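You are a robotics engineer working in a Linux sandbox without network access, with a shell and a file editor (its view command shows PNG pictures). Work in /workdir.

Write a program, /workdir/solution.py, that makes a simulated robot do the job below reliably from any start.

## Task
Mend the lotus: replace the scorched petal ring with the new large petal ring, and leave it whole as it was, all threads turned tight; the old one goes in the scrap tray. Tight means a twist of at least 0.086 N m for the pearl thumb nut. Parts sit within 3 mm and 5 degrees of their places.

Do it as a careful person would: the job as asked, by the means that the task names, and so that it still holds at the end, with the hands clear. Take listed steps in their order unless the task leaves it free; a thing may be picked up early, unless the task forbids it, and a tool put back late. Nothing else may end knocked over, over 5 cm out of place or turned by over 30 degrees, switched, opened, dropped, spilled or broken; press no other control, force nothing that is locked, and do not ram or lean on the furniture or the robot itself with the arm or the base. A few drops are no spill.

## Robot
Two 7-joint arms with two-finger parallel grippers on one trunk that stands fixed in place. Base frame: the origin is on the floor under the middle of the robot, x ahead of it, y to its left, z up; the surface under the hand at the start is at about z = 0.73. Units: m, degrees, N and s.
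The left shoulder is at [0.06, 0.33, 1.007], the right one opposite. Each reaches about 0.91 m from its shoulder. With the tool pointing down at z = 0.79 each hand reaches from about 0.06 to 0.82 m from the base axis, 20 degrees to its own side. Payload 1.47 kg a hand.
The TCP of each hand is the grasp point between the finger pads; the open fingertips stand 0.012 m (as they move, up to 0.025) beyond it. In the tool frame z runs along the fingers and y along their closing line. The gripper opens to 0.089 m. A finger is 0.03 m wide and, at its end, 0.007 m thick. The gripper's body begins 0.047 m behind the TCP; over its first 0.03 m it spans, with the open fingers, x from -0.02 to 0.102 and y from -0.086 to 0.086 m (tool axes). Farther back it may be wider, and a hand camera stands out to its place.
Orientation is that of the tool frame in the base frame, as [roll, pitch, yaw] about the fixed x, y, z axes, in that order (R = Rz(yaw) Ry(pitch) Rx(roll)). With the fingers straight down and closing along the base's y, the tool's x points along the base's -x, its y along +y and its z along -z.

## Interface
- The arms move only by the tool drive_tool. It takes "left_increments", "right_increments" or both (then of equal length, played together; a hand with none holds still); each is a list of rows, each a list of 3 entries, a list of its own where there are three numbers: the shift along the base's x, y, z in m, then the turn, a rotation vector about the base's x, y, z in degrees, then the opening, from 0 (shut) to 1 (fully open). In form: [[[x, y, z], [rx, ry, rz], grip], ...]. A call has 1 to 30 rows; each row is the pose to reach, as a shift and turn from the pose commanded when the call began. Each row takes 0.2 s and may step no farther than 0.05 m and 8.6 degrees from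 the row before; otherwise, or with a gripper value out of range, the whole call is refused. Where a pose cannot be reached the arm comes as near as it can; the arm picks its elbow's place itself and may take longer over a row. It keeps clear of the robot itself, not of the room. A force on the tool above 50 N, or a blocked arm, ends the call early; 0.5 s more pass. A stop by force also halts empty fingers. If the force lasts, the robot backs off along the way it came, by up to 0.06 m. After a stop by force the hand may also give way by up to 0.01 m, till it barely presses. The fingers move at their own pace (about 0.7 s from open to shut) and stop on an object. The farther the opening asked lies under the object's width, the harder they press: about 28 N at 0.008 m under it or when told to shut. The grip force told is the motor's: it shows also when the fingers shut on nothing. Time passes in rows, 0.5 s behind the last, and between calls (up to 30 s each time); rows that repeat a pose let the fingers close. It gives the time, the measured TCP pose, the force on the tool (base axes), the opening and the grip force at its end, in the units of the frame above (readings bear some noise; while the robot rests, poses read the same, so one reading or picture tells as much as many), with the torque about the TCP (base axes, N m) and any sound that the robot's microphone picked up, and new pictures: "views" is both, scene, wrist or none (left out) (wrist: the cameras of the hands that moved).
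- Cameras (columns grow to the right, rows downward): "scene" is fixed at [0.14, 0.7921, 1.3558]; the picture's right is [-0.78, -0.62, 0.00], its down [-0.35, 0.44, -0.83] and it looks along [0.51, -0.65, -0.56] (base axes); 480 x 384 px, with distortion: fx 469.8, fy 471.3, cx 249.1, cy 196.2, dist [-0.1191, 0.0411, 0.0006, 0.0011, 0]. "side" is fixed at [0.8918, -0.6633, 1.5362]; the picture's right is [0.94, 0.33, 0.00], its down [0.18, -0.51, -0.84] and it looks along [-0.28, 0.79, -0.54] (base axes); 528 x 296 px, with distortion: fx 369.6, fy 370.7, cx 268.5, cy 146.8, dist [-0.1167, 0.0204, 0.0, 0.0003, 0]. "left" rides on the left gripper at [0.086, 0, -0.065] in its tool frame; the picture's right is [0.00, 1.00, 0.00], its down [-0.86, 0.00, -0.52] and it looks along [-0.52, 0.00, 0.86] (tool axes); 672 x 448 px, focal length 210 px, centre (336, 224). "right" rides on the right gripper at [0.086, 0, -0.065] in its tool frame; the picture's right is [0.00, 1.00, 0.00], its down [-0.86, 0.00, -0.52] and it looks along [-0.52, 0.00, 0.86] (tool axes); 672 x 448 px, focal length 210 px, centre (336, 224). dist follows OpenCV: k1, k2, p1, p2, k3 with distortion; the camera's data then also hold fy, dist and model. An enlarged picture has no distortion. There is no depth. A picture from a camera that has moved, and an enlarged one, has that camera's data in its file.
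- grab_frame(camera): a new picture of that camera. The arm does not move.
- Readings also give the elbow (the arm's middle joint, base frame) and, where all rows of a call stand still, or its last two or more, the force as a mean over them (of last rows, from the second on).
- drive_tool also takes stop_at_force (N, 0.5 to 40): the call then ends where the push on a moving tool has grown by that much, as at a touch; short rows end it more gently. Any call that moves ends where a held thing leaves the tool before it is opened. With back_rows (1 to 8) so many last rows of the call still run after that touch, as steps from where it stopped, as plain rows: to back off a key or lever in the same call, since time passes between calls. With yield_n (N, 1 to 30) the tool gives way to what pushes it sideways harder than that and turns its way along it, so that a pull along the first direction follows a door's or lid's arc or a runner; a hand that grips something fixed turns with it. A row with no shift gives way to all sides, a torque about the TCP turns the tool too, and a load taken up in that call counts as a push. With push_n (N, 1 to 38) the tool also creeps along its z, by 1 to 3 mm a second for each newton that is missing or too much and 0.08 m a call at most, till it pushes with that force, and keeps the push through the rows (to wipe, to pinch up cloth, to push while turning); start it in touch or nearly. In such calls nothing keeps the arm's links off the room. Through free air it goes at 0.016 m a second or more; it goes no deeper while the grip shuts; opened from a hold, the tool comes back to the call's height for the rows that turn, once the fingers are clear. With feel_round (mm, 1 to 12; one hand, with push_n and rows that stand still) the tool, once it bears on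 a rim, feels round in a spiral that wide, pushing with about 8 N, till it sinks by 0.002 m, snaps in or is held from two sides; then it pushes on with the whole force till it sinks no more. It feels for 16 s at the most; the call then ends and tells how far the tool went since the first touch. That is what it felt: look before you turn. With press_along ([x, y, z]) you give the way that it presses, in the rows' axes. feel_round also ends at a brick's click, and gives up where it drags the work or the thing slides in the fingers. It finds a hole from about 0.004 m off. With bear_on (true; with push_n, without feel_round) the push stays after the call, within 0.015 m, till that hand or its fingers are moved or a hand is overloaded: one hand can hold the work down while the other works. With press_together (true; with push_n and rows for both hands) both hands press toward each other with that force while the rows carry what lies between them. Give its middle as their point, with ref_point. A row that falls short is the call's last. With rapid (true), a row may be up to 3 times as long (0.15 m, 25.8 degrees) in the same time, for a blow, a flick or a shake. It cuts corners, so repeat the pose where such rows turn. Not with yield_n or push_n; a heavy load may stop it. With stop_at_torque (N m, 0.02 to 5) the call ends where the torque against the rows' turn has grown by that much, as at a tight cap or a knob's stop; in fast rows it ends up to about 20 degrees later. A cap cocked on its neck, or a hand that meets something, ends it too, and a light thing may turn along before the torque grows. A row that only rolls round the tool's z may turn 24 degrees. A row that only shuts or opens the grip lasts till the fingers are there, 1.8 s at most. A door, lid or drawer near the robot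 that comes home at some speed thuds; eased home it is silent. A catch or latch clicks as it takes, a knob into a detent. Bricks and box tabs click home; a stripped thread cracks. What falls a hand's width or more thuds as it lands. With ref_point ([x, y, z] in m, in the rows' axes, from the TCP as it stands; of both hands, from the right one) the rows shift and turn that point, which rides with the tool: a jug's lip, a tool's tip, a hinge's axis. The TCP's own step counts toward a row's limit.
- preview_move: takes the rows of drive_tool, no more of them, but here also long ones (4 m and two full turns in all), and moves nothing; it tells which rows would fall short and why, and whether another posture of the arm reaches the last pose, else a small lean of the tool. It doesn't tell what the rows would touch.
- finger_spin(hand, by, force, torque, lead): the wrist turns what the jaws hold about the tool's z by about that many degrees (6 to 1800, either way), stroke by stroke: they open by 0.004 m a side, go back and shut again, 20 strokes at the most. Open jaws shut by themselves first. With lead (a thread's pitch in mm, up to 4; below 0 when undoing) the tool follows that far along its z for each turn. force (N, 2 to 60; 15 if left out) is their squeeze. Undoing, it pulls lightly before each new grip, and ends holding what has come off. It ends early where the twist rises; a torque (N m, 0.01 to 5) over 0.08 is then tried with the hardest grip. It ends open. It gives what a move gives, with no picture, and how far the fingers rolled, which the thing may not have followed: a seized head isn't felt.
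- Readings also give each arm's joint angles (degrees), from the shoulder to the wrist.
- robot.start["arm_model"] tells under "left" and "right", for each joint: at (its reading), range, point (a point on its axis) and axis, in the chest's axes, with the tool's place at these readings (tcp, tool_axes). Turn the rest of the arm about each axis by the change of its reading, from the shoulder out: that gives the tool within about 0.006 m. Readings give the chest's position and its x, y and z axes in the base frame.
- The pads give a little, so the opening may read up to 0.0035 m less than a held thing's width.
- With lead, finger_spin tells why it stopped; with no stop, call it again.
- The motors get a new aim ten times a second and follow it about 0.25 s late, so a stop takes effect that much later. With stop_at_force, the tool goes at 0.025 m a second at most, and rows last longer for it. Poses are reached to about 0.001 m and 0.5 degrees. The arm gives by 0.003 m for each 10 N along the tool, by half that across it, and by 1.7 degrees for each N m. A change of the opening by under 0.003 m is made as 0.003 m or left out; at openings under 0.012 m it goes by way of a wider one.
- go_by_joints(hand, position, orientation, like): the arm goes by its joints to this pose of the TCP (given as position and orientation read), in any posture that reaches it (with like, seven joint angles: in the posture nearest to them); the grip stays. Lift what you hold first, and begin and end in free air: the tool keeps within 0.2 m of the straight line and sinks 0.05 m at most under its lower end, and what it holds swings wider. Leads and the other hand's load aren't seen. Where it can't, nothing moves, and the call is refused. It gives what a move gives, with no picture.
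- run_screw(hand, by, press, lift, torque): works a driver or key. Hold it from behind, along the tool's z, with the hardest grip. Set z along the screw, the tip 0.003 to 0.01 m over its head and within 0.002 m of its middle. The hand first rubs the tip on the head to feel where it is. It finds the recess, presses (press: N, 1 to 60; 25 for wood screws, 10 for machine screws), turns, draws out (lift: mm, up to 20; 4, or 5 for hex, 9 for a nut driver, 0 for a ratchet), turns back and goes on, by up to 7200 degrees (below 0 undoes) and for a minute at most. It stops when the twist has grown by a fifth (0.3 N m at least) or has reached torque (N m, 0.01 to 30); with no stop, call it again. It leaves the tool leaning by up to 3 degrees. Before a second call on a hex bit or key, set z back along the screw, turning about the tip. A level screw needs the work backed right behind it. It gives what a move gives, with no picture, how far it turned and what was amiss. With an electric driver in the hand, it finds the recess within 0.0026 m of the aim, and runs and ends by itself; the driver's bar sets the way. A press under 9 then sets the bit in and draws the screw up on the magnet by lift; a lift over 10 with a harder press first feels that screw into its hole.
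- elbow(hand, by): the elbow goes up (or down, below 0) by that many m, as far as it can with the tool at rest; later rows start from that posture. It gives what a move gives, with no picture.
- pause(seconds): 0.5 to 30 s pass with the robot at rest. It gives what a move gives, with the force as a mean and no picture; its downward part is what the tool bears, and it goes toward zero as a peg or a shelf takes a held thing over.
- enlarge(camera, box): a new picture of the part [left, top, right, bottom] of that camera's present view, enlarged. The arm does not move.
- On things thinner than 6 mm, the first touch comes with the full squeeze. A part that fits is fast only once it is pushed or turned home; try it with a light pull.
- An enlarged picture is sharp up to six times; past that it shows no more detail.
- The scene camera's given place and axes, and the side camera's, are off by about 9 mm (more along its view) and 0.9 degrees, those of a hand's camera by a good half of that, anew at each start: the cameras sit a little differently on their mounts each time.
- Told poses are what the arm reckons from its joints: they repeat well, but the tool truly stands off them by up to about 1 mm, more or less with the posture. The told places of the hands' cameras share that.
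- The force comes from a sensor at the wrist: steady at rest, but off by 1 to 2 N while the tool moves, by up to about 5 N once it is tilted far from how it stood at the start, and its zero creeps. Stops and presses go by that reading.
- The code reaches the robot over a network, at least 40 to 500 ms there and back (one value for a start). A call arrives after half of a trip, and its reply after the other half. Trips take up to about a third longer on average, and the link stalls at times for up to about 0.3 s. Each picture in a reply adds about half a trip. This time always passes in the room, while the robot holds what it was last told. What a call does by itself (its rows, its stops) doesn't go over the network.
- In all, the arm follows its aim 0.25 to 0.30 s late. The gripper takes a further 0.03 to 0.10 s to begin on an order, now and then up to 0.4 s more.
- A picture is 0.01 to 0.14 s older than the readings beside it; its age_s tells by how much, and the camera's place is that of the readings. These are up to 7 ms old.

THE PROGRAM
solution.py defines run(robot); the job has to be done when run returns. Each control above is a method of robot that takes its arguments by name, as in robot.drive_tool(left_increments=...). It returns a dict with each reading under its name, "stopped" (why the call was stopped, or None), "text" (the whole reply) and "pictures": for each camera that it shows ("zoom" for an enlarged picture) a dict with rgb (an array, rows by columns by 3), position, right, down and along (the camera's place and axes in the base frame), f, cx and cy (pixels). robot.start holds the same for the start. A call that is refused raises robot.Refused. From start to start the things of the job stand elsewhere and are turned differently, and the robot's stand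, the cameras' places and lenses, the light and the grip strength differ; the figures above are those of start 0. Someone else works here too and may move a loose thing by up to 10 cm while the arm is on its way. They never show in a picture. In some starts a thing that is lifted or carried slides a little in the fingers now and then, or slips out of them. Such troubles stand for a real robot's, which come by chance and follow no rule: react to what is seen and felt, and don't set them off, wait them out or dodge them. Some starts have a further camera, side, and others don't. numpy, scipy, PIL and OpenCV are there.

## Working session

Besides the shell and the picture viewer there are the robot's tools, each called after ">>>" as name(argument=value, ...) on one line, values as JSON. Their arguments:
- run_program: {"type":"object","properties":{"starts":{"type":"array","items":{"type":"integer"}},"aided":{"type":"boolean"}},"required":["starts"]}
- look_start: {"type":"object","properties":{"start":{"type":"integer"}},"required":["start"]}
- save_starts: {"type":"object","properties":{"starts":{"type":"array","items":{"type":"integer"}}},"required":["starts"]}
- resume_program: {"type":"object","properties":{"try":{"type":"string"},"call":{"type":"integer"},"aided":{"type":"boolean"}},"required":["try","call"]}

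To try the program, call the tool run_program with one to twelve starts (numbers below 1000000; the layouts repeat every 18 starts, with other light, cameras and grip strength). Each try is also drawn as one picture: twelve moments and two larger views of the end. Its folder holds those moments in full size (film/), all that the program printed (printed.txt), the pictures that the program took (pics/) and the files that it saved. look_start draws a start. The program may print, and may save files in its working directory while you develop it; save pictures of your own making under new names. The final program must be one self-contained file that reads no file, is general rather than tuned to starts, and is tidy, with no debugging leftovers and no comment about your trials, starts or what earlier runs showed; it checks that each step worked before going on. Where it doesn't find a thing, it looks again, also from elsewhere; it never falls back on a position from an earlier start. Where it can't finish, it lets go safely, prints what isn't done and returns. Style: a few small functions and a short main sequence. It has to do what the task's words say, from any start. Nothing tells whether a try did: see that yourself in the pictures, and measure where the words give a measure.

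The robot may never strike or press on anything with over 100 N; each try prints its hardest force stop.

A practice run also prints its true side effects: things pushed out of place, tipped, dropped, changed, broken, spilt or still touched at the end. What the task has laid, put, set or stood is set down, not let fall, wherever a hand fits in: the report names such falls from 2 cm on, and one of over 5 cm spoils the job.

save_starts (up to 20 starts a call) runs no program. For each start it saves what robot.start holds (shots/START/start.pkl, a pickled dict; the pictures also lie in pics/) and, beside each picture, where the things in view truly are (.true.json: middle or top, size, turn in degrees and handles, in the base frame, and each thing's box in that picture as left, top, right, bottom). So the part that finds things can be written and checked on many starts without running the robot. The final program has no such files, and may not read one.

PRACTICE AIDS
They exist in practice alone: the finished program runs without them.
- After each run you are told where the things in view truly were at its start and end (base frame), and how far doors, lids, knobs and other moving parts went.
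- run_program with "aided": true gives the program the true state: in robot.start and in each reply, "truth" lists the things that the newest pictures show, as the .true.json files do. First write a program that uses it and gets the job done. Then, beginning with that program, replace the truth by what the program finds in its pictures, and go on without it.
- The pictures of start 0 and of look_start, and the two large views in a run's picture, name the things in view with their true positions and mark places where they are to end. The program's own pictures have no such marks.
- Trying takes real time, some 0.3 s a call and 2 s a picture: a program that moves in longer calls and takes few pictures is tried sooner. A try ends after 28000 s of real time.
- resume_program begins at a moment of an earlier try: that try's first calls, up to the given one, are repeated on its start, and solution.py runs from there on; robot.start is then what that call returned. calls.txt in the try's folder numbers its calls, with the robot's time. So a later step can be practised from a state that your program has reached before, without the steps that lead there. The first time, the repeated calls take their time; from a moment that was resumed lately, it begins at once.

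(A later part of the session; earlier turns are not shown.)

View /workdir/v/m_scene0.png

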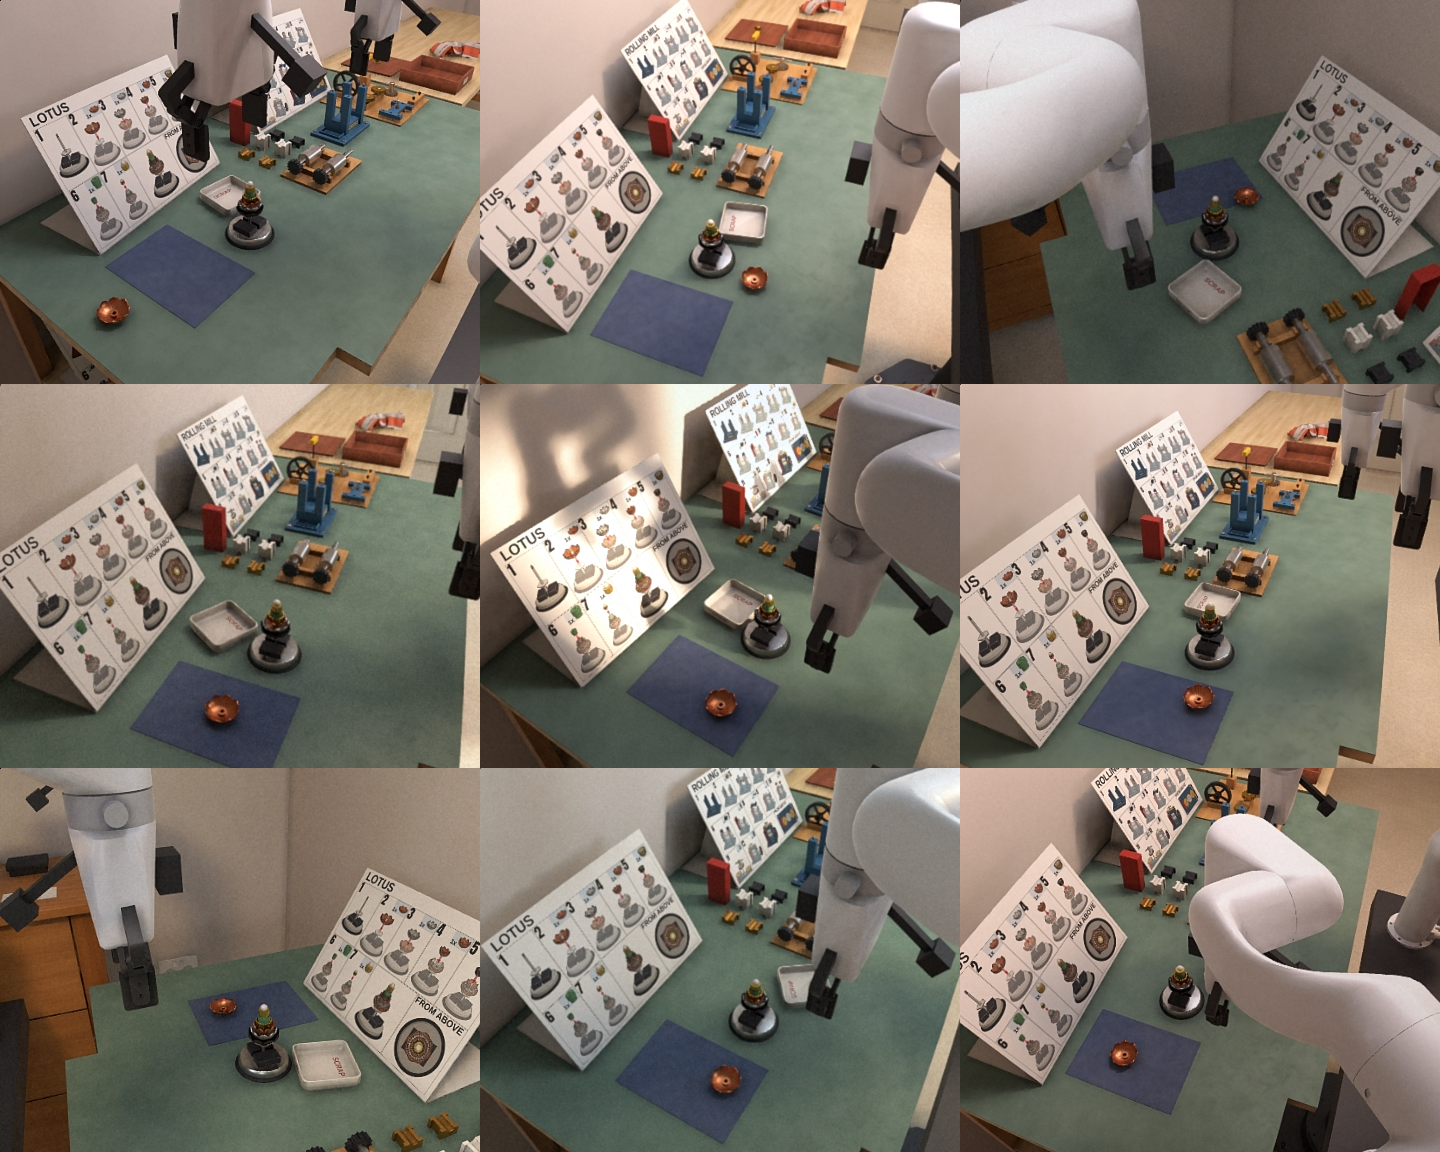

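View /workdir/v/m_scene1.png

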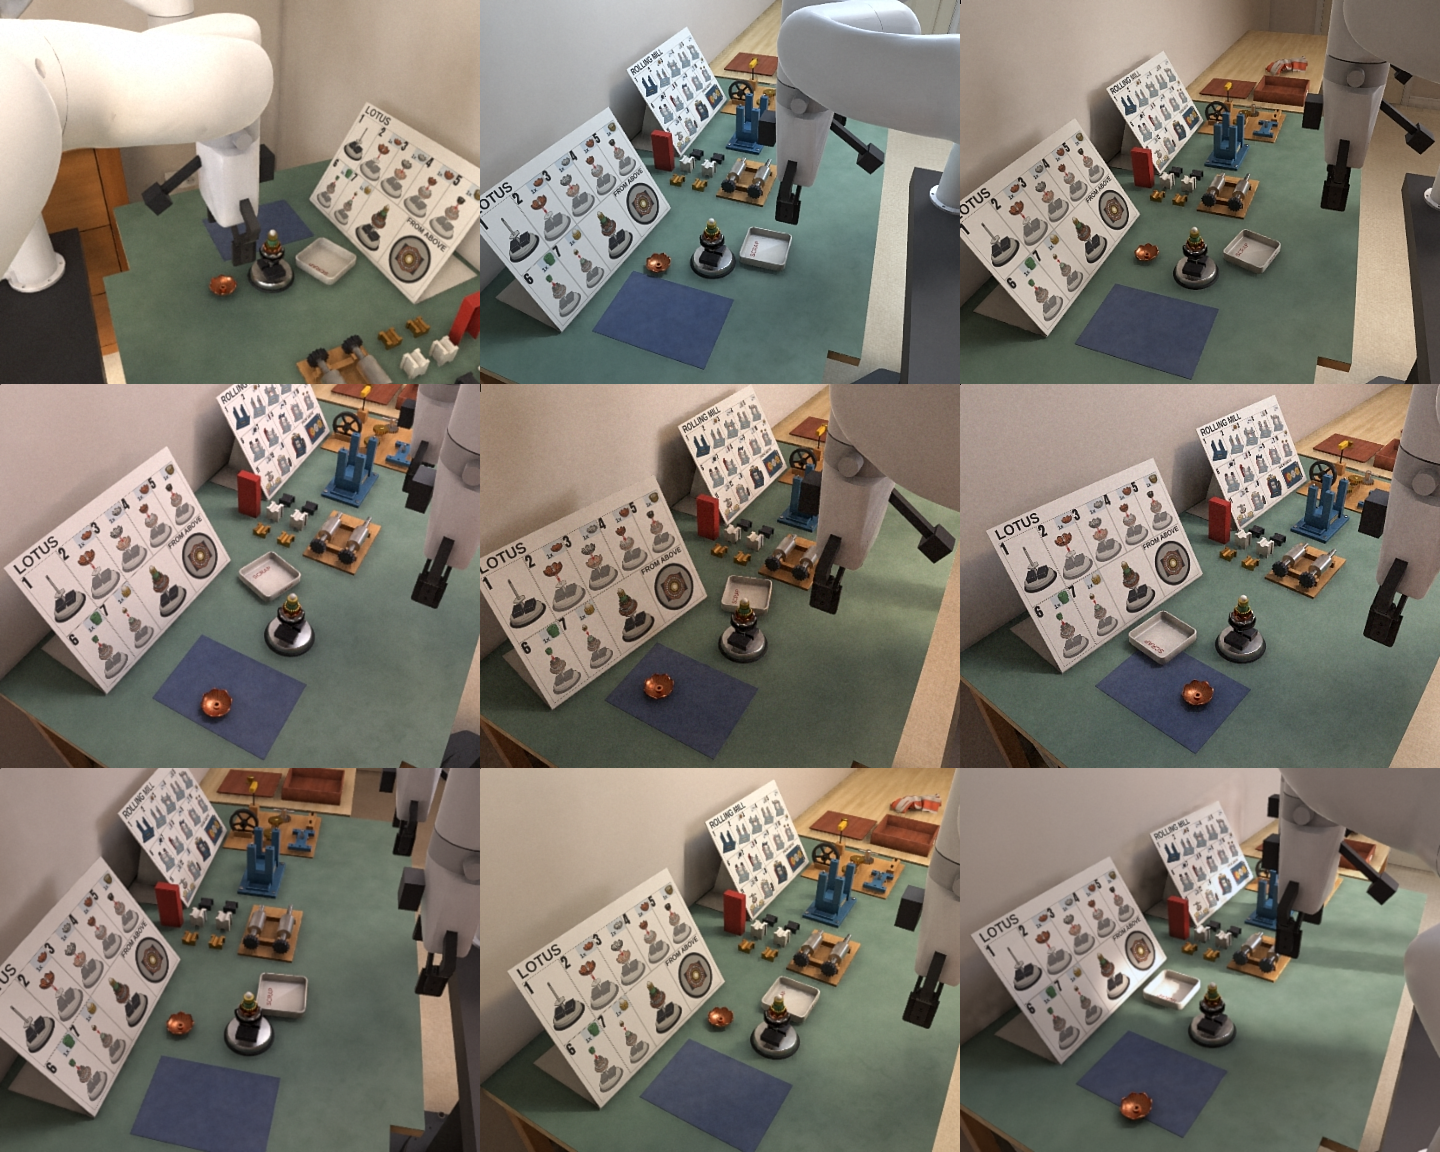

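View /workdir/v/m_left0.png

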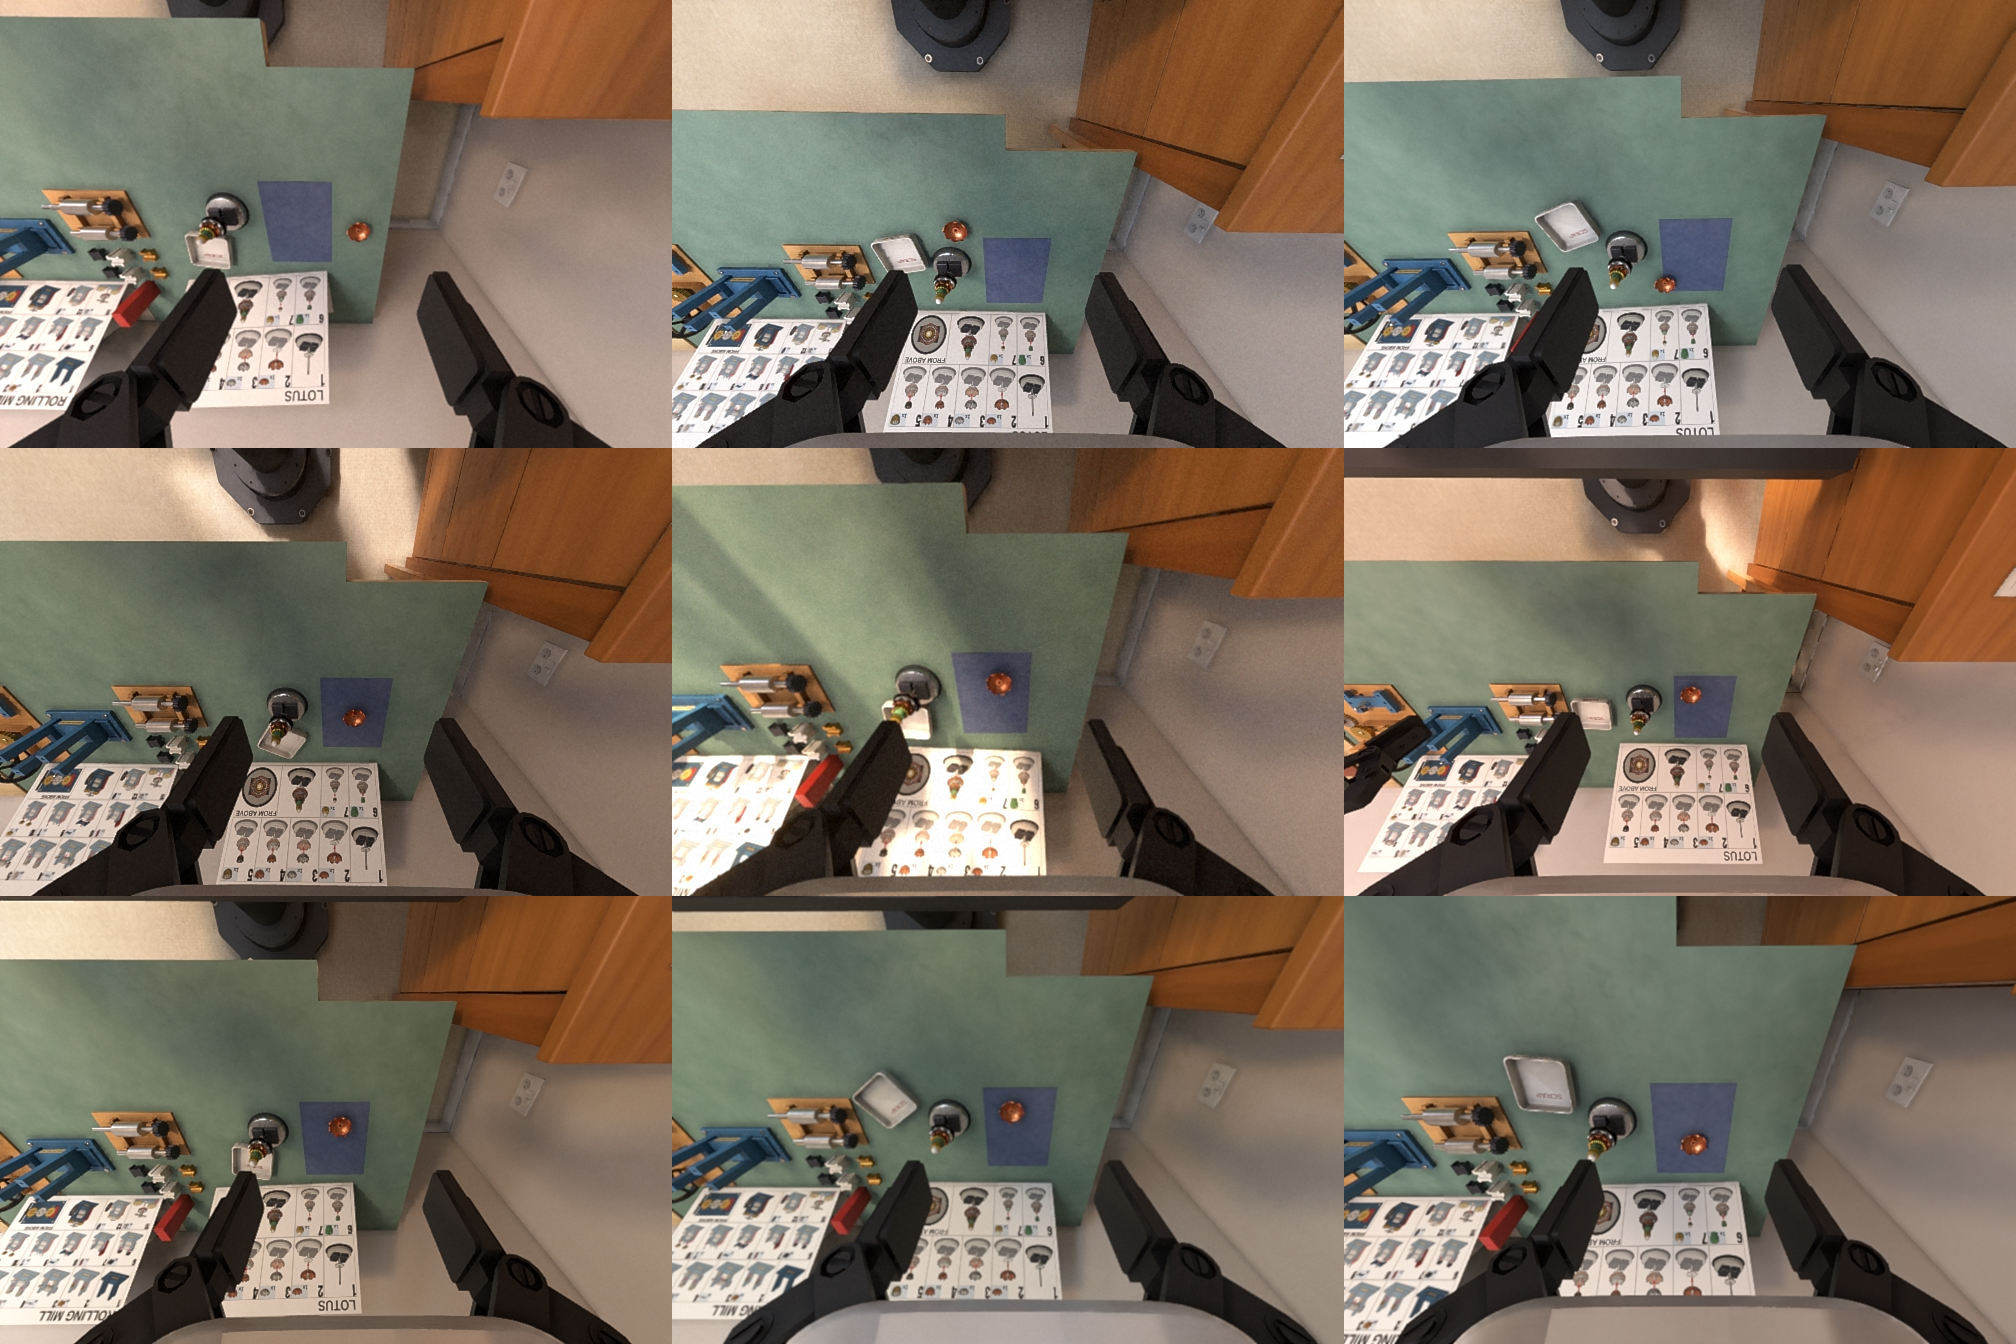

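```bash
cd /workdir; cat > lib.py <<'E'
import numpy as np, cv2, json, pickle
from scipy.spatial.transform import Rotation as Rot
from PIL import Image

def down(yaw=0.0, lean=0.0):
    return Rot.from_euler('z', yaw, degrees=True) * Rot.from_euler('y', -lean, degrees=True) * Rot.from_euler('xyz', [180, 0, 180], degrees=True)

class Arm:
    def __init__(s, robot, hand):
        s.robot, s.hand = robot, hand
        s.r = robot.start
        s.sync()
        s.g = min(1.0, s.r[hand + '_grip_width'] / 0.0887)
    def sync(s):
        s.p = np.array(s.r[s.hand + '_position'], float)
        s.R = Rot.from_euler('xyz', s.r[s.hand + '_orientation'], degrees=True)
    def get(s, k): return np.array(s.r[s.hand + '_' + k])
    def go(s, p=None, R=None, g=None, step=0.04, astep=8.0, hold=0, views='none', **kw):
        p = s.p if p is None else np.array(p, float)
        R = s.R if R is None else R
        if g is not None: s.g = g
        while True:
            d = p - s.p; w = (R * s.R.inv()).as_rotvec(degrees=True)
            n = max(1, int(np.ceil(max(np.linalg.norm(d) / step, np.linalg.norm(w) / astep))))
            m = min(n, 30 - hold)
            rows = [[(d * k / n).tolist(), (w * k / n).tolist(), s.g] for k in range(1, m + 1)]
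            if m == n: rows += [rows[-1]] * hold
            s.r = s.robot.drive_tool(**{s.hand + '_increments': rows}, views=views if m == n else 'none', **kw)
            if s.r['stopped']:
                s.sync(); return s.r
            s.p = s.p + d * m / n; s.R = Rot.from_rotvec(w * m / n, degrees=True) * s.R
            if m == n: return s.r

def truth(r):
    t = r['truth']
    if isinstance(t, dict): t = t['things']
    return {x['name']: x for x in t}

def project(pic, P):
    d = np.asarray(P, float) - pic['position']
    z = d @ pic['along']
    return np.stack([pic['cx'] + pic['f'] * (d @ pic['right']) / z, pic['cy'] + pic['f'] * (d @ pic['down']) / z], -1)
E
cat lib.py > solution.py; cat >> solution.py <<'E'

def zoom(robot, cam, pic, P, half, name):
    u, v = project(pic, P)
    r = robot.enlarge(camera=cam, box=[int(u - half*1.5), int(v - half), int(u + half*1.5), int(v + half)])
    z = r['pictures']['zoom']
    print(name, {k: (x if k != 'rgb' else x.shape) for k, x in z.items()})
    Image.fromarray(z['rgb']).save(name + '.png')
    return z

def run(robot):
    T = truth(robot.start)
    print(T)
    L = Arm(robot, 'left'); Rr = Arm(robot, 'right')
    Rr.go([0.35, -0.3, 1.1])
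    c = np.array(T['pearl thumb nut']['centre'])
    n = np.array(T['large petal ring']['centre'])
    r = L.go([c[0], c[1], 0.92], down(), views='wrist')
    print(r['text'])
    zoom(robot, 'left', r['pictures']['left'], c - [0, 0, 0.04], 60, 'a_top')
    r = L.go([c[0]+0.02, c[1], 1.0], down(0, 25), views='wrist')
    zoom(robot, 'left', r['pictures']['left'], [c[0]+0.28, c[1]+0.15, 0.86], 70, 'a_board1')
    zoom(robot, 'left', r['pictures']['left'], [c[0]+0.28, c[1]+0.0, 0.86], 70, 'a_board2')
    r = L.go([c[0]-0.08, c[1], 0.95], down(0, 30))
    r = L.go([c[0]-0.07, c[1], 0.84], down(0, 35), views='both')
    print(r['text'])
    zoom(robot, 'left', r['pictures']['left'], c - [0, 0, 0.04], 60, 'a_side')
    r = L.go([c[0]-0.08, c[1], 0.95], down(0, 30))
    r = L.go([n[0], n[1], 0.95], down())
    r = L.go([n[0]+0.06, n[1], 0.80], down(), views='wrist')
    zoom(robot, 'left', r['pictures']['left'], n, 60, 'a_new')
    r = L.go([n[0]-0.06, n[1], 0.78], down(0, 25), views='wrist')
    zoom(robot, 'left', r['pictures']['left'], n, 60, 'a_new2')
    r = L.go([n[0]-0.06, n[1], 0.95], down())
E
```

```text
(no output)
```

>>> run_program(starts=[0], aided=true)

```text
start 0: the program ran to its end; ended at 25 s after 16 calls; force stops 0; side effects: none; picture: runs/002_start0/film.png
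truly, at the start (base frame, m): large petal ring middle [0.645, 0.502, 0.739], turned -42.0 degrees; silver petal ring middle [0.598, 0.18, 0.804], turned -67.0 degrees; small petal ring middle [0.598, 0.18, 0.813], turned -90.0 degrees; gilt stamen crown middle [0.598, 0.18, 0.822], turned -67.0 degrees; jade seed pod middle [0.598, 0.18, 0.831], turned -90.0 degrees; pearl thumb nut middle [0.598, 0.18, 0.851], turned -90.0 degrees; scorched petal ring middle [0.598, 0.18, 0.795], turned -90.0 degrees; scrap dish top [0.71, 0.109, 0.734], turned -99.0 degrees; long roller middle [0.575, -0.141, 0.761], turned -180.0 degrees; short roller middle [0.647, -0.13, 0.761], turned -180.0 degrees; roller rest middle [0.61, -0.14, 0.746], turned -90.0 degrees; index card middle [0.21, 0.72, 0.926], turned 0.0 degrees; scrap tray middle [0.71, 0.109, 0.742], turned -99.0 degrees; bronze bearing middle [0.733, -0.07, 0.739], turned -90.0 degrees
truly, at the end (base frame, m): large petal ring middle [0.645, 0.502, 0.739], turned -42.0 degrees; silver petal ring middle [0.598, 0.18, 0.804], turned -67.0 degrees; small petal ring middle [0.598, 0.18, 0.813], turned -90.0 degrees; gilt stamen crown middle [0.598, 0.18, 0.822], turned -67.0 degrees; jade seed pod middle [0.598, 0.18, 0.831], turned -90.0 degrees; pearl thumb nut middle [0.598, 0.18, 0.851], turned -90.0 degrees; scorched petal ring middle [0.598, 0.18, 0.795], turned -90.0 degrees; scrap dish top [0.71, 0.109, 0.734], turned -99.0 degrees; index card middle [0.21, 0.72, 0.926], turned 0.0 degrees; long roller middle [0.575, -0.141, 0.761], turned -180.0 degrees; lotus leaflet middle [0.907, 0.22, 0.863], turned -84.0 degrees
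s z of: [360.0, -10.0]
chest position: [0.0, -0.0001, 1.0071]
chest axes: [[1.0, 0.0, 0.0], [0.0, 1.0, 0.0], [0.0, 0.0, 1.0]]
a_top {'position': array([0.5114, 0.1805, 0.9854]), 'right': array([-8.e-04,  1.e+00, -5.e-04]), 'down': array([0.8557, 0.0009, 0.5174]), 'along': array([ 0.5174, -0.    , -0.8557]), 'f': 783.7, 'cx': 339.7, 'cy': 291.2, 'age_s': 0.048, 'rgb': (448, 672, 3)}
a_board1 {'position': array([0.5134, 0.1795, 1.0229]), 'right': array([ 0.0014,  1.    , -0.0035]), 'down': array([0.5604, 0.0022, 0.8283]), 'along': array([ 0.8283, -0.0032, -0.5604]), 'f': 671.7, 'cx': 76.8, 'cy': 105.6, 'age_s': 0.045, 'rgb': (448, 672, 3)}
a_board2 {'position': array([0.5133, 0.1796, 1.0229]), 'right': array([ 0.0014,  1.    , -0.0038]), 'down': array([0.5606, 0.0024, 0.8281]), 'along': array([ 0.8281, -0.0033, -0.5605]), 'f': 671.7, 'cx': 336.0, 'cy': 105.6, 'age_s': 0.034, 'rgb': (448, 672, 3)}
time_s: 13.4
left_position: [0.5283, 0.1798, 0.8396]
left_orientation: [179.9, 34.9, -180.0]
left_ft_force: [0.3, -0.1, 0.2]
left_wrist_torque: [0.02, 0.05, 0.02]
left_grip_width: 0.0887
left_finger_force: 0.1
left_joint angles: [-83.9, -29.4, 116.1, 138.2, 89.1, 3.6, 133.8]
left_elbow: [0.0888, 0.1621, 1.251]
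right_position: [0.3499, -0.2999, 1.0999]
right_orientation: [180.0, 0.1, 180.0]
right_ft_force: [0.1, -0.1, 0.0]
right_wrist_torque: [0.01, 0.02, 0.0]
right_grip_width: 0.0887
right_finger_force: 0.0
right_joint angles: [17.7, -36.2, -7.8, 126.8, -4.7, 89.1, -168.6]
right_elbow: [-0.0629, -0.3769, 1.274]
left joints allow a turn about the tool's z of: [360.0, -40.0]
chest position: [0.0, -0.0001, 1.0071]
chest axes: [[1.0, 0.0, 0.0], [0.0, 1.0, 0.0], [0.0, 0.0, 1.0]]
a_side {'position': array([0.4205, 0.1787, 0.8429]), 'right': array([-8.e-04,  1.e+00,  1.e-03]), 'down': array([ 4.054e-01, -5.000e-04,  9.141e-01]), 'along': array([ 0.9142,  0.001 , -0.4054]), 'f': 783.7, 'cx': 336.0, 'cy': 37.3, 'age_s': 0.048, 'rgb': (448, 672, 3)}
a_new {'position': array([0.6189, 0.5001, 0.8643]), 'right': array([-0.0034,  1.    ,  0.0015]), 'down': array([0.8563, 0.0021, 0.5165]), 'along': array([ 0.5165,  0.0031, -0.8563]), 'f': 783.7, 'cx': 328.5, 'cy': 500.3, 'age_s': 0.039, 'rgb': (448, 672, 3)}
a_new2 {'position': array([0.4794, 0.501 , 0.8014]), 'right': array([-6.e-04,  1.e+00, -3.e-04]), 'down': array([5.551e-01, 5.000e-04, 8.318e-01]), 'along': array([ 8.318e-01,  3.000e-04, -5.551e-01]), 'f': 783.7, 'cx': 332.3, 'cy': 48.5, 'age_s': 0.037, 'rgb': (448, 672, 3)}
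```

```bash
cd /workdir; ls -R runs/002_start0; cat runs/002_start0/calls.txt; head -c 5000 runs/002_start0/printed.txt
```

```text
runs/002_start0:
a_board1.png
a_board2.png
a_new.png
a_new2.png
a_side.png
a_top.png
calls.txt
film
film.png
pics
printed.txt
solution.py

runs/002_start0/film:
00_0s.png
01_0s.png
02_6s.png
03_6s.png
04_12s.png
05_12s.png
06_13s.png
07_13s.png
08_20s.png
09_20s.png
10_25s.png
11_25s.png

runs/002_start0/pics:
000_left.json
000_left.png
000_right.json
000_right.png
000_scene.json
000_scene.png
000_side.json
000_side.png
002_left.json
002_left.png
004_zoom.json
004_zoom.png
005_left.json
005_left.png
006_zoom.json
006_zoom.png
007_zoom.json
007_zoom.png
010_left.json
010_left.png
010_scene.json
010_scene.png
011_zoom.json
011_zoom.png
014_left.json
014_left.png
016_zoom.json
016_zoom.png
017_left.json
017_left.png
018_zoom.json
018_zoom.png
1 2.7 s drive_tool
2 6.3 s drive_tool
3 6.6 s enlarge
4 9.4 s drive_tool
5 9.7 s enlarge
6 10.3 s enlarge
7 12.0 s drive_tool
8 13.4 s drive_tool
9 13.8 s enlarge
10 15.6 s drive_tool
11 18.4 s drive_tool
12 20.2 s drive_tool
13 20.5 s enlarge
14 22.5 s drive_tool
15 22.7 s enlarge
16 24.9 s drive_tool
{'large petal ring': {'name': 'large petal ring', 'centre': [0.645, 0.502, 0.739], 'size': [0.058, 0.058, 0.019], 'yaw': -42.0, 'tilt': 0, 'foot_top_z': [0.73, 0.749]}, 'silver petal ring': {'name': 'silver petal ring', 'centre': [0.598, 0.18, 0.804], 'size': [0.048, 0.048, 0.019], 'yaw': -67.0, 'tilt': 0, 'foot_top_z': [0.795, 0.814]}, 'small petal ring': {'name': 'small petal ring', 'centre': [0.598, 0.18, 0.813], 'size': [0.038, 0.038, 0.019], 'yaw': -90.0, 'tilt': 0, 'foot_top_z': [0.804, 0.823]}, 'gilt stamen crown': {'name': 'gilt stamen crown', 'centre': [0.598, 0.18, 0.822], 'size': [0.029, 0.029,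 0.018], 'yaw': -67.0, 'tilt': 0, 'foot_top_z': [0.813, 0.831]}, 'jade seed pod': {'name': 'jade seed pod', 'centre': [0.598, 0.18, 0.831], 'size': [0.02, 0.02, 0.018], 'yaw': -90.0, 'tilt': 0, 'foot_top_z': [0.822, 0.84]}, 'pearl thumb nut': {'name': 'pearl thumb nut', 'centre': [0.598, 0.18, 0.851], 'size': [0.019, 0.019, 0.022], 'yaw': -90.0, 'tilt': 0, 'foot_top_z': [0.84, 0.862]}, 'scorched petal ring': {'name': 'scorched petal ring', 'centre': [0.598, 0.18, 0.795], 'size': [0.058, 0.058, 0.019], 'yaw': -90.0, 'tilt': 0, 'foot_top_z': [0.786, 0.805]}, 'scrap dish': {'name': 'scrap dish', 'top': [0.71, 0.109, 0.734], 'size': [0.099, 0.099], 'yaw': -99.0}, 'long roller': {'name': 'long roller', 'centre': [0.575, -0.141, 0.761], 'size': [0.036, 0.036, 0.164], 'yaw': -180.0, 'tilt': 90, 'foot_top_z': [0.741, 0.781]}, 'short roller': {'name': 'short roller', 'centre': [0.647, -0.13, 0.761], 'size': [0.036, 0.036, 0.143], 'yaw': -180.0, 'tilt': 90, 'foot_top_z': [0.741, 0.781]}, 'roller rest': {'name': 'roller rest', 'centre': [0.61, -0.14, 0.746], 'size': [0.19, 0.132, 0.032], 'yaw': -90.0, 'tilt': 0, 'foot_top_z': [0.73, 0.762]}, 'index card': {'name': 'index card', 'centre': [0.21, 0.72, 0.926], 'size': [0.127, 0.076, 0.002], 'yaw': 0.0, 'tilt': 0, 'foot_top_z': [0.924, 0.928]}, 'scrap tray': {'name': 'scrap tray', 'centre': [0.71, 0.109, 0.742], 'size': [0.105, 0.105, 0.024], 'yaw': -99.0, 'tilt': 0, 'foot_top_z': [0.73, 0.754]}, 'bronze bearing': {'name': 'bronze bearing', 'centre': [0.733, -0.07, 0.739], 'size': [0.031, 0.034, 0.018], 'yaw': -90.0, 'tilt': 0, 'foot_top_z': [0.73, 0.748]}}
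time_s: 6.3
left_position: [0.5977, 0.1808, 0.9203]
left_orientation: [180.0, 0.0, -180.0]
left_ft_force: [0.0, -0.1, -0.2]
left_wrist_torque: [0.02, 0.01, 0.0]
left_grip_width: 0.0887
left_finger_force: 0.1
left_joint angles: [-109.8, -40.6, 108.9, 97.8, 40.5, 71.8, 169.6]
left_elbow: [0.1761, 0.1549, 1.2179]
right_position: [0.3501, -0.3, 1.1]
right_orientation: [180.0, 0.1, 180.0]
right_ft_force: [-0.1, 0.2, 0.1]
right_wrist_torque: [-0.03, 0.0, 0.0]
right_grip_width: 0.0887
right_finger_force: 0.0
right_joint angles: [17.7, -36.2, -7.9, 126.7, -4.6, 89.1, -168.7]
right_elbow: [-0.0629, -0.3769, 1.274]
left joints allow a turn about the tool's z of: [360.0, -10.0]
chest position: [0.0, -0.0001, 1.0071]
chest axes: [[1.0, 0.0, 0.0], [0.0, 1.0, 0.0], [0.0, 0.0, 1.0]]
a_top {'position': array([0.5114, 0.1805, 0.9854]), 'right': array([-8.e-04,  1.e+00, -5.e-04]), 'down': array([0.8557, 0.0009, 0.5174]), 'along': array([ 0.5174, -0.    , -0.8557]), 'f': 783.7, 'cx': 339.7, 'cy': 291.2, 'age_s': 0.048, 'rgb': (448, 672, 3)}
a_board1 {'position': array([0.5134, 0.1795, 1.0229]), 'right': array([ 0.0014,  1.    , -0.0035]), 'down': array([0.5604, 0.0022, 0.8283]), 'along': array([ 0.8283, -0.0032, -0.5604]), 'f': 671.7, 'cx': 76.8, 'cy': 105.6, 'age_s': 0.045, 'rgb': (448, 672, 3)}
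a_board2 {'position': array([0.5133, 0.1796, 1.0229]), 'right': array([ 0.0014,  1.    , -0.0038]), 'down': array([0.5606, 0.0024, 0.8281]), 'along': array([ 0.8281, -0.0033, -0.5605]), 'f': 671.7, 'cx': 336.0, 'cy': 105.6, 'age_s': 0.034, 'rgb': (448, 672, 3)}
time_s: 13.4
left_position: [0.5283, 0.1798, 0.8396]
left_orientation: [179.9, 34.9, -180.0]
left_ft_force: [0.3, -0.1, 0.2]
left_wrist_torque: [0.02, 0.05, 0.02]
left_grip_width: 0.0887
left_finger_force: 0.1
left_joint angles: [-83.9, -29.4, 116.1, 138.2, 89.1, 3.6, 133.8]
left_elbow: [0.0888, 0.1621, 1.251]
right_position: [0.3499, -0.2999, 1.0999]
right_orientation: [180.0, 0.1, 180.0]
right_ft_force: [0.1, -0.1, 0.0]
right_wrist_torque: [0.01, 0.02, 0.0]
right_grip_width: 0.0887
right_finger_force: 0.0
right_joint angles: [17.7, -36.2, -7.8, 126.8, -4.7, 89.1, -168.6]
right_elbow: [-0.0629, -0.3769, 1.274]
left joints allow a turn about the tool's z of: [360.0, -40.0]
chest position: [0.0, -0.0001, 1.0071]
chest axes: [[1.0, 0.0, 0.0], [0.0, 1.0, 0.0], [0.0, 0.0, 1.0]]
a_side {'position': array([0.4205, 0.1787, 0.8429]), 'right': array([-8.e-04,  1.e+00,  1.e-03]), 'down': array([ 4.054e-01, -5.000e-04,  9.141e-01]), 'along': array([ 0.9142,  0.001 , -0.4054]), 'f': 783.7, 'cx': 336.0, 'cy': 37.3, 'age_s': 0.048, 'rgb': (448, 672, 3)}
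a_new {'position': array([0.6189, 0.5001, 0.8643]), 'right': array([-0.0034,  1.    ,  0.0015]), 'down': array([0.8563, 0.0021, 0.5165]), 'along': arr
```

```bash
cd /workdir; cat > mont.py <<'E'
import sys
from PIL import Image
out=sys.argv[1]; cols=int(sys.argv[2]); sc=float(sys.argv[3]); fs=sys.argv[4:]
ims=[Image.open(f).convert('RGB') for f in fs]
ims=[i.resize((int(i.width*sc),int(i.height*sc)),Image.LANCZOS) if sc!=1 else i for i in ims]
W=max(i.width for i in ims);H=max(i.height for i in ims)
rows=(len(ims)+cols-1)//cols
o=Image.new('RGB',(W*cols,H*rows))
for k,i in enumerate(ims): o.paste(i,(k%cols*W,k//cols*H))
o.save(out)
E
cd runs/002_start0; python3 ../../mont.py ../../v/a.png 2 1 a_top.png a_side.png a_board1.png a_board2.png a_new.png a_new2.png
```

```text
(no output)
```

View /workdir/v/a.png

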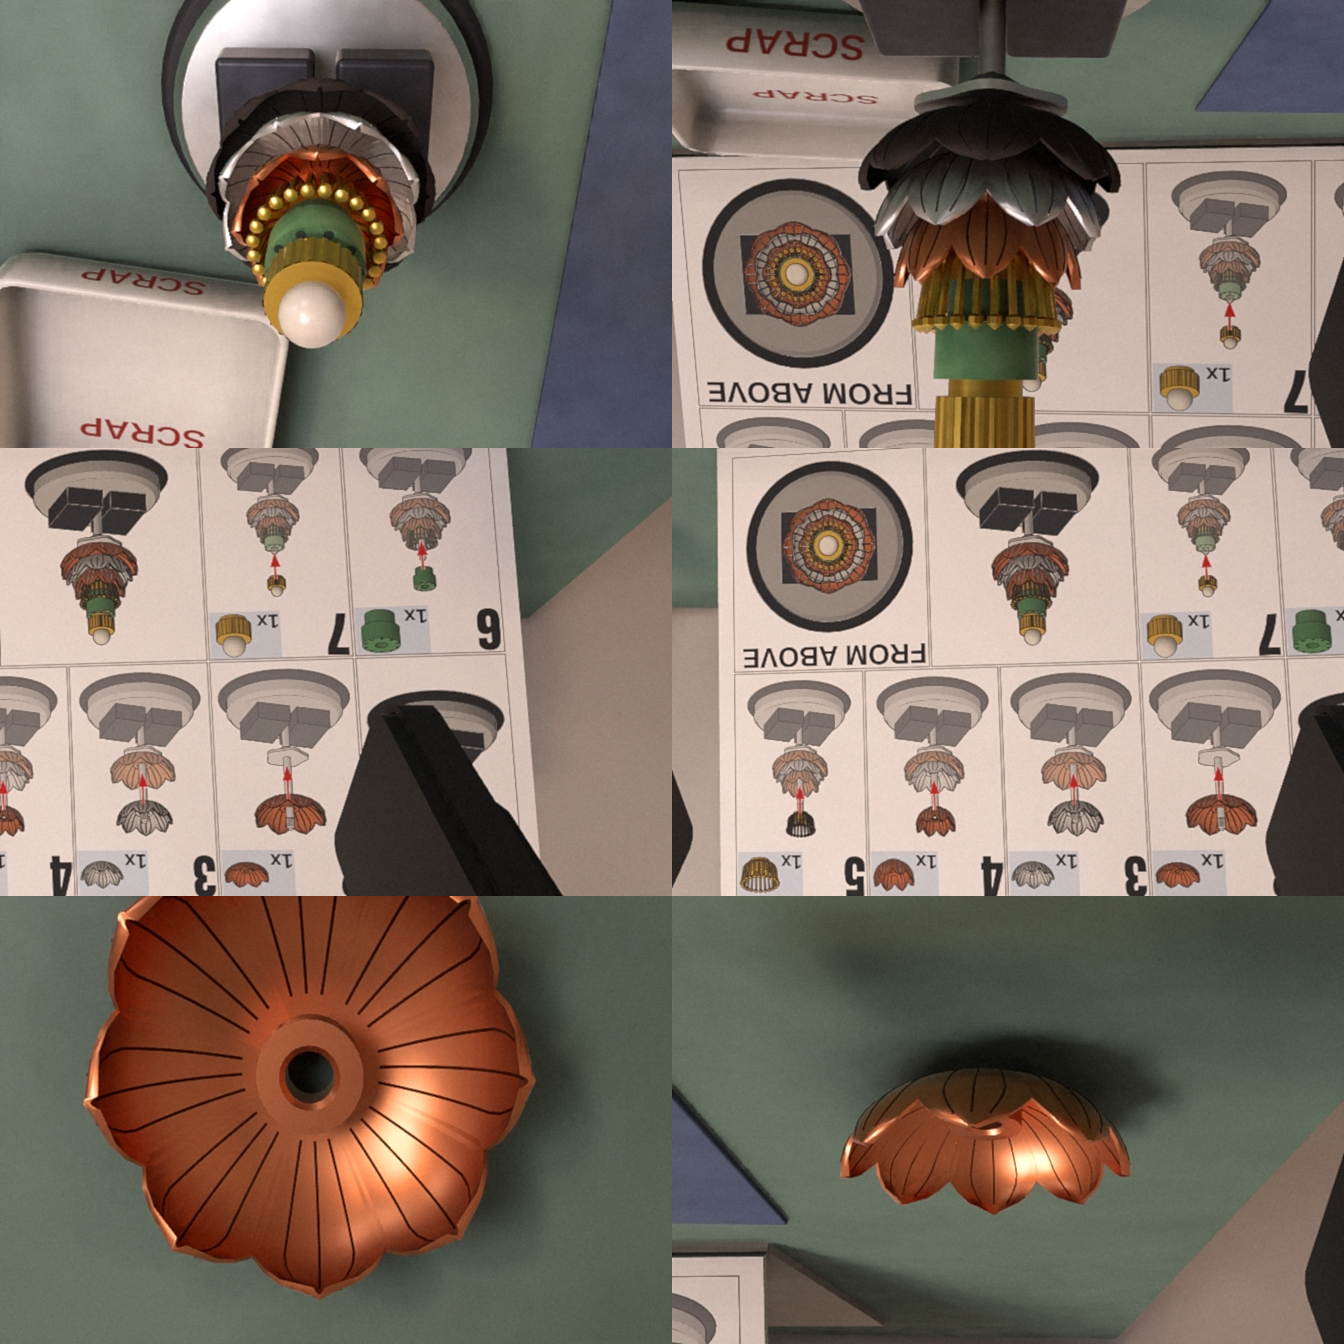

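```bash
cd /workdir; cat >> lib.py <<'E'

def zoom(robot, cam, pic, P, half, name):
    u, v = project(pic, P)
    r = robot.enlarge(camera=cam, box=[int(u - half*1.5), int(v - half), int(u + half*1.5), int(v + half)])
    z = r['pictures']['zoom']
    Image.fromarray(z['rgb']).save(name + '.png')
    pickle.dump({k: v for k, v in r.items()}, open(name + '.pkl', 'wb'))
    return z

def brief(r, h='left'):
    keys = ['position', 'orientation', 'ft_force', 'wrist_torque', 'grip_width', 'finger_force']
    extra = [l for l in r['text'].split('\n') if not l.startswith(('left_', 'right_', 'chest', 'time_s'))]
    return f"t={r['time_s']} " + ' '.join(str(r[h + '_' + k]) for k in keys) + f" stopped={r['stopped']} {extra}"

def show(r, *names):
    T = truth(r)
    for n in T:
        if any(k in n for k in names): print('   ', n, T[n].get('centre'), T[n]['yaw'], T[n].get('tilt'), T[n].get('foot_top_z'))
E
cat lib.py > solution.py; cat >> solution.py <<'E'

def run(robot):
    T = truth(robot.start)
    L = Arm(robot, 'left'); Rr = Arm(robot, 'right')
    Rr.go([0.35, -0.3, 1.1])
    c = np.array(T['pearl thumb nut']['centre'])
    L.go([0.45, 0.2, 0.95], down(-45))
    L.go([0.45, 0.2, 0.77], down(-45))
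    for w in [0.0887, 0.07, 0.058, 0.048, 0.038, 0.028, 0.019, 0.0]:
        L.go([0.45, 0.2, 0.765], down(-45), g=w / 0.0887, hold=3)
        r = L.go([0.45, 0.2, 0.735], step=0.002, stop_at_force=3)
        print(w, brief(r))
        r = robot.pause(seconds=0.5); print('    ', brief(r))
        L.go([0.45, 0.2, 0.765], down(-45))
    L.go([0.45, 0.2, 0.92], g=0.5)
    L.go([c[0], c[1], 0.92])
    r = L.go([c[0], c[1], 0.868], step=0.02, hold=2, views='wrist')
    print(r['text'])
    r = L.go(g=0.1, hold=5, views='wrist')
    print(brief(r))
    r = robot.finger_spin(hand='left', by=-360, force=15, lead=-1.0)
    print(r['text'])
    r = robot.grab_frame(camera='left'); show(r, 'nut', 'pod', 'ring', 'crown')
    r = robot.finger_spin(hand='left', by=-1800, force=15, lead=-1.0)
    print(r['text'])
    r = robot.grab_frame(camera='left'); show(r, 'nut', 'pod', 'ring', 'crown')
E
```

```text
(no output)
```

>>> run_program(starts=[0], aided=true)

```text
start 0: the program ran to its end; ended at 172 s after 43 calls; force stops 0; side effects: none; picture: runs/003_start0/film.png
truly, at the start (base frame, m): large petal ring middle [0.645, 0.502, 0.739], turned -42.0 degrees; silver petal ring middle [0.598, 0.18, 0.804], turned -67.0 degrees; small petal ring middle [0.598, 0.18, 0.813], turned -90.0 degrees; gilt stamen crown middle [0.598, 0.18, 0.822], turned -67.0 degrees; jade seed pod middle [0.598, 0.18, 0.831], turned -90.0 degrees; pearl thumb nut middle [0.598, 0.18, 0.851], turned -90.0 degrees; scorched petal ring middle [0.598, 0.18, 0.795], turned -90.0 degrees; scrap dish top [0.71, 0.109, 0.734], turned -99.0 degrees; long roller middle [0.575, -0.141, 0.761], turned -180.0 degrees; short roller middle [0.647, -0.13, 0.761], turned -180.0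 degrees; roller rest middle [0.61, -0.14, 0.746], turned -90.0 degrees; index card middle [0.21, 0.72, 0.926], turned 0.0 degrees; scrap tray middle [0.71, 0.109, 0.742], turned -99.0 degrees; bronze bearing middle [0.733, -0.07, 0.739], turned -90.0 degrees
truly, at the end (base frame, m): large petal ring middle [0.645, 0.502, 0.739], turned -42.0 degrees; silver petal ring middle [0.598, 0.18, 0.804], turned -67.0 degrees; small petal ring middle [0.598, 0.18, 0.813], turned -90.0 degrees; gilt stamen crown middle [0.598, 0.18, 0.822], turned -67.0 degrees; jade seed pod middle [0.598, 0.18, 0.831], turned -90.0 degrees; pearl thumb nut middle [0.598, 0.18, 0.854], turned 90.0 degrees; scorched petal ring middle [0.598, 0.18, 0.795], turned -90.0 degrees; scrap dish top [0.71, 0.109, 0.734], turned -99.0 degrees; scrap tray middle [0.71, 0.109, 0.742], turned -99.0 degrees; lotus leaflet middle [0.907, 0.22, 0.863], turned -84.0 degrees; bronze bearing middle [0.733, -0.07, 0.739], turned -90.0 degrees; long roller middle [0.575, -0.141, 0.761], turned -180.0 degrees; short roller middle [0.647, -0.13, 0.761], turned -180.0 degrees; roller rest middle [0.61, -0.14, 0.746], turned -90.0 degrees; bronze bearing middle [0.801, -0.07, 0.739], turned -90.0 degrees; white nylon saddle middle [0.733, -0.14, 0.749], turned -90.0 degrees
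 0.0]
left_grip_width: 0.0288
left_finger_force: 0.0
left_joint angles: [4.1, 23.2, 13.0, 103.7, -6.2, 54.0, 154.7]
left_elbow: [0.2211, 0.3069, 1.2559]
right_position: [0.35, -0.3001, 1.0999]
right_orientation: [180.0, 0.1, 180.0]
right_ft_force: [0.0, 0.1, -0.2]
right_mean force: [-0.06, 0.13, -0.13]
right_wrist_torque: [-0.02, 0.0, 0.0]
right_grip_width: 0.0887
right_finger_force: 0.1
right_joint angles: [17.7, -36.2, -7.9, 126.7, -4.7, 89.1, -168.6]
right_elbow: [-0.0629, -0.3769, 1.274]
chest position: [0.0, -0.0001, 1.0071]
chest axes: [[1.0, 0.0, 0.0], [0.0, 1.0, 0.0], [0.0, 0.0, 1.0]]
fingers rolled: -360.0
strokes: 3
    large petal ring [0.645, 0.502, 0.739] -42.0 0 [0.73, 0.749]
    silver petal ring [0.598, 0.18, 0.804] -67.0 0 [0.795, 0.814]
    small petal ring [0.598, 0.18, 0.813] -90.0 0 [0.804, 0.823]
    gilt stamen crown [0.598, 0.18, 0.822] -67.0 0 [0.813, 0.831]
    jade seed pod [0.598, 0.18, 0.831] -90.0 0 [0.822, 0.84]
    pearl thumb nut [0.598, 0.18, 0.852] -90.0 0 [0.841, 0.862]
    scorched petal ring [0.598, 0.18, 0.795] -90.0 0 [0.786, 0.805]
    bronze bearing [0.801, -0.07, 0.739] -90.0 0 [0.73, 0.748]
time_s: 171.2
left_position: [0.5981, 0.1795, 0.8713]
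left_orientation: [-179.9, 0.8, 134.8]
left_ft_force: [0.3, -0.5, 0.1]
left_mean force: [0.28, -0.48, 0.01]
left_wrist_torque: [0.09, 0.04, -0.01]
left_grip_width: 0.0288
left_finger_force: 0.0
left_joint angles: [23.7, 22.3, -9.2, 104.5, 5.0, 52.9, 147.0]
left_elbow: [0.2091, 0.2741, 1.259]
right_position: [0.35, -0.3001, 1.0999]
right_orientation: [180.0, 0.1, 180.0]
right_ft_force: [0.0, 0.1, -0.5]
right_mean force: [-0.11, 0.08, -0.45]
right_wrist_torque: [-0.02, -0.01, 0.01]
right_grip_width: 0.0887
right_finger_force: 0.1
right_joint angles: [17.7, -36.2, -7.9, 126.7, -4.7, 89.1, -168.6]
right_elbow: [-0.0629, -0.3769, 1.274]
chest position: [0.0, -0.0001, 1.0071]
chest axes: [[1.0, 0.0, 0.0], [0.0, 1.0, 0.0], [0.0, 0.0, 1.0]]
fingers rolled: -900.0
strokes: 6
    large petal ring [0.645, 0.502, 0.739] -42.0 0 [0.73, 0.749]
    silver petal ring [0.598, 0.18, 0.804] -67.0 0 [0.795, 0.814]
    small petal ring [0.598, 0.18, 0.813] -90.0 0 [0.804, 0.823]
    gilt stamen crown [0.598, 0.18, 0.822] -67.0 0 [0.813, 0.831]
    jade seed pod [0.598, 0.18, 0.831] -90.0 0 [0.822, 0.84]
    pearl thumb nut [0.598, 0.18, 0.854] 90.0 0 [0.843, 0.865]
    scorched petal ring [0.598, 0.18, 0.795] -90.0 0 [0.786, 0.805]
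    bronze bearing [0.801, -0.07, 0.739] -90.0 0 [0.73, 0.748]
```

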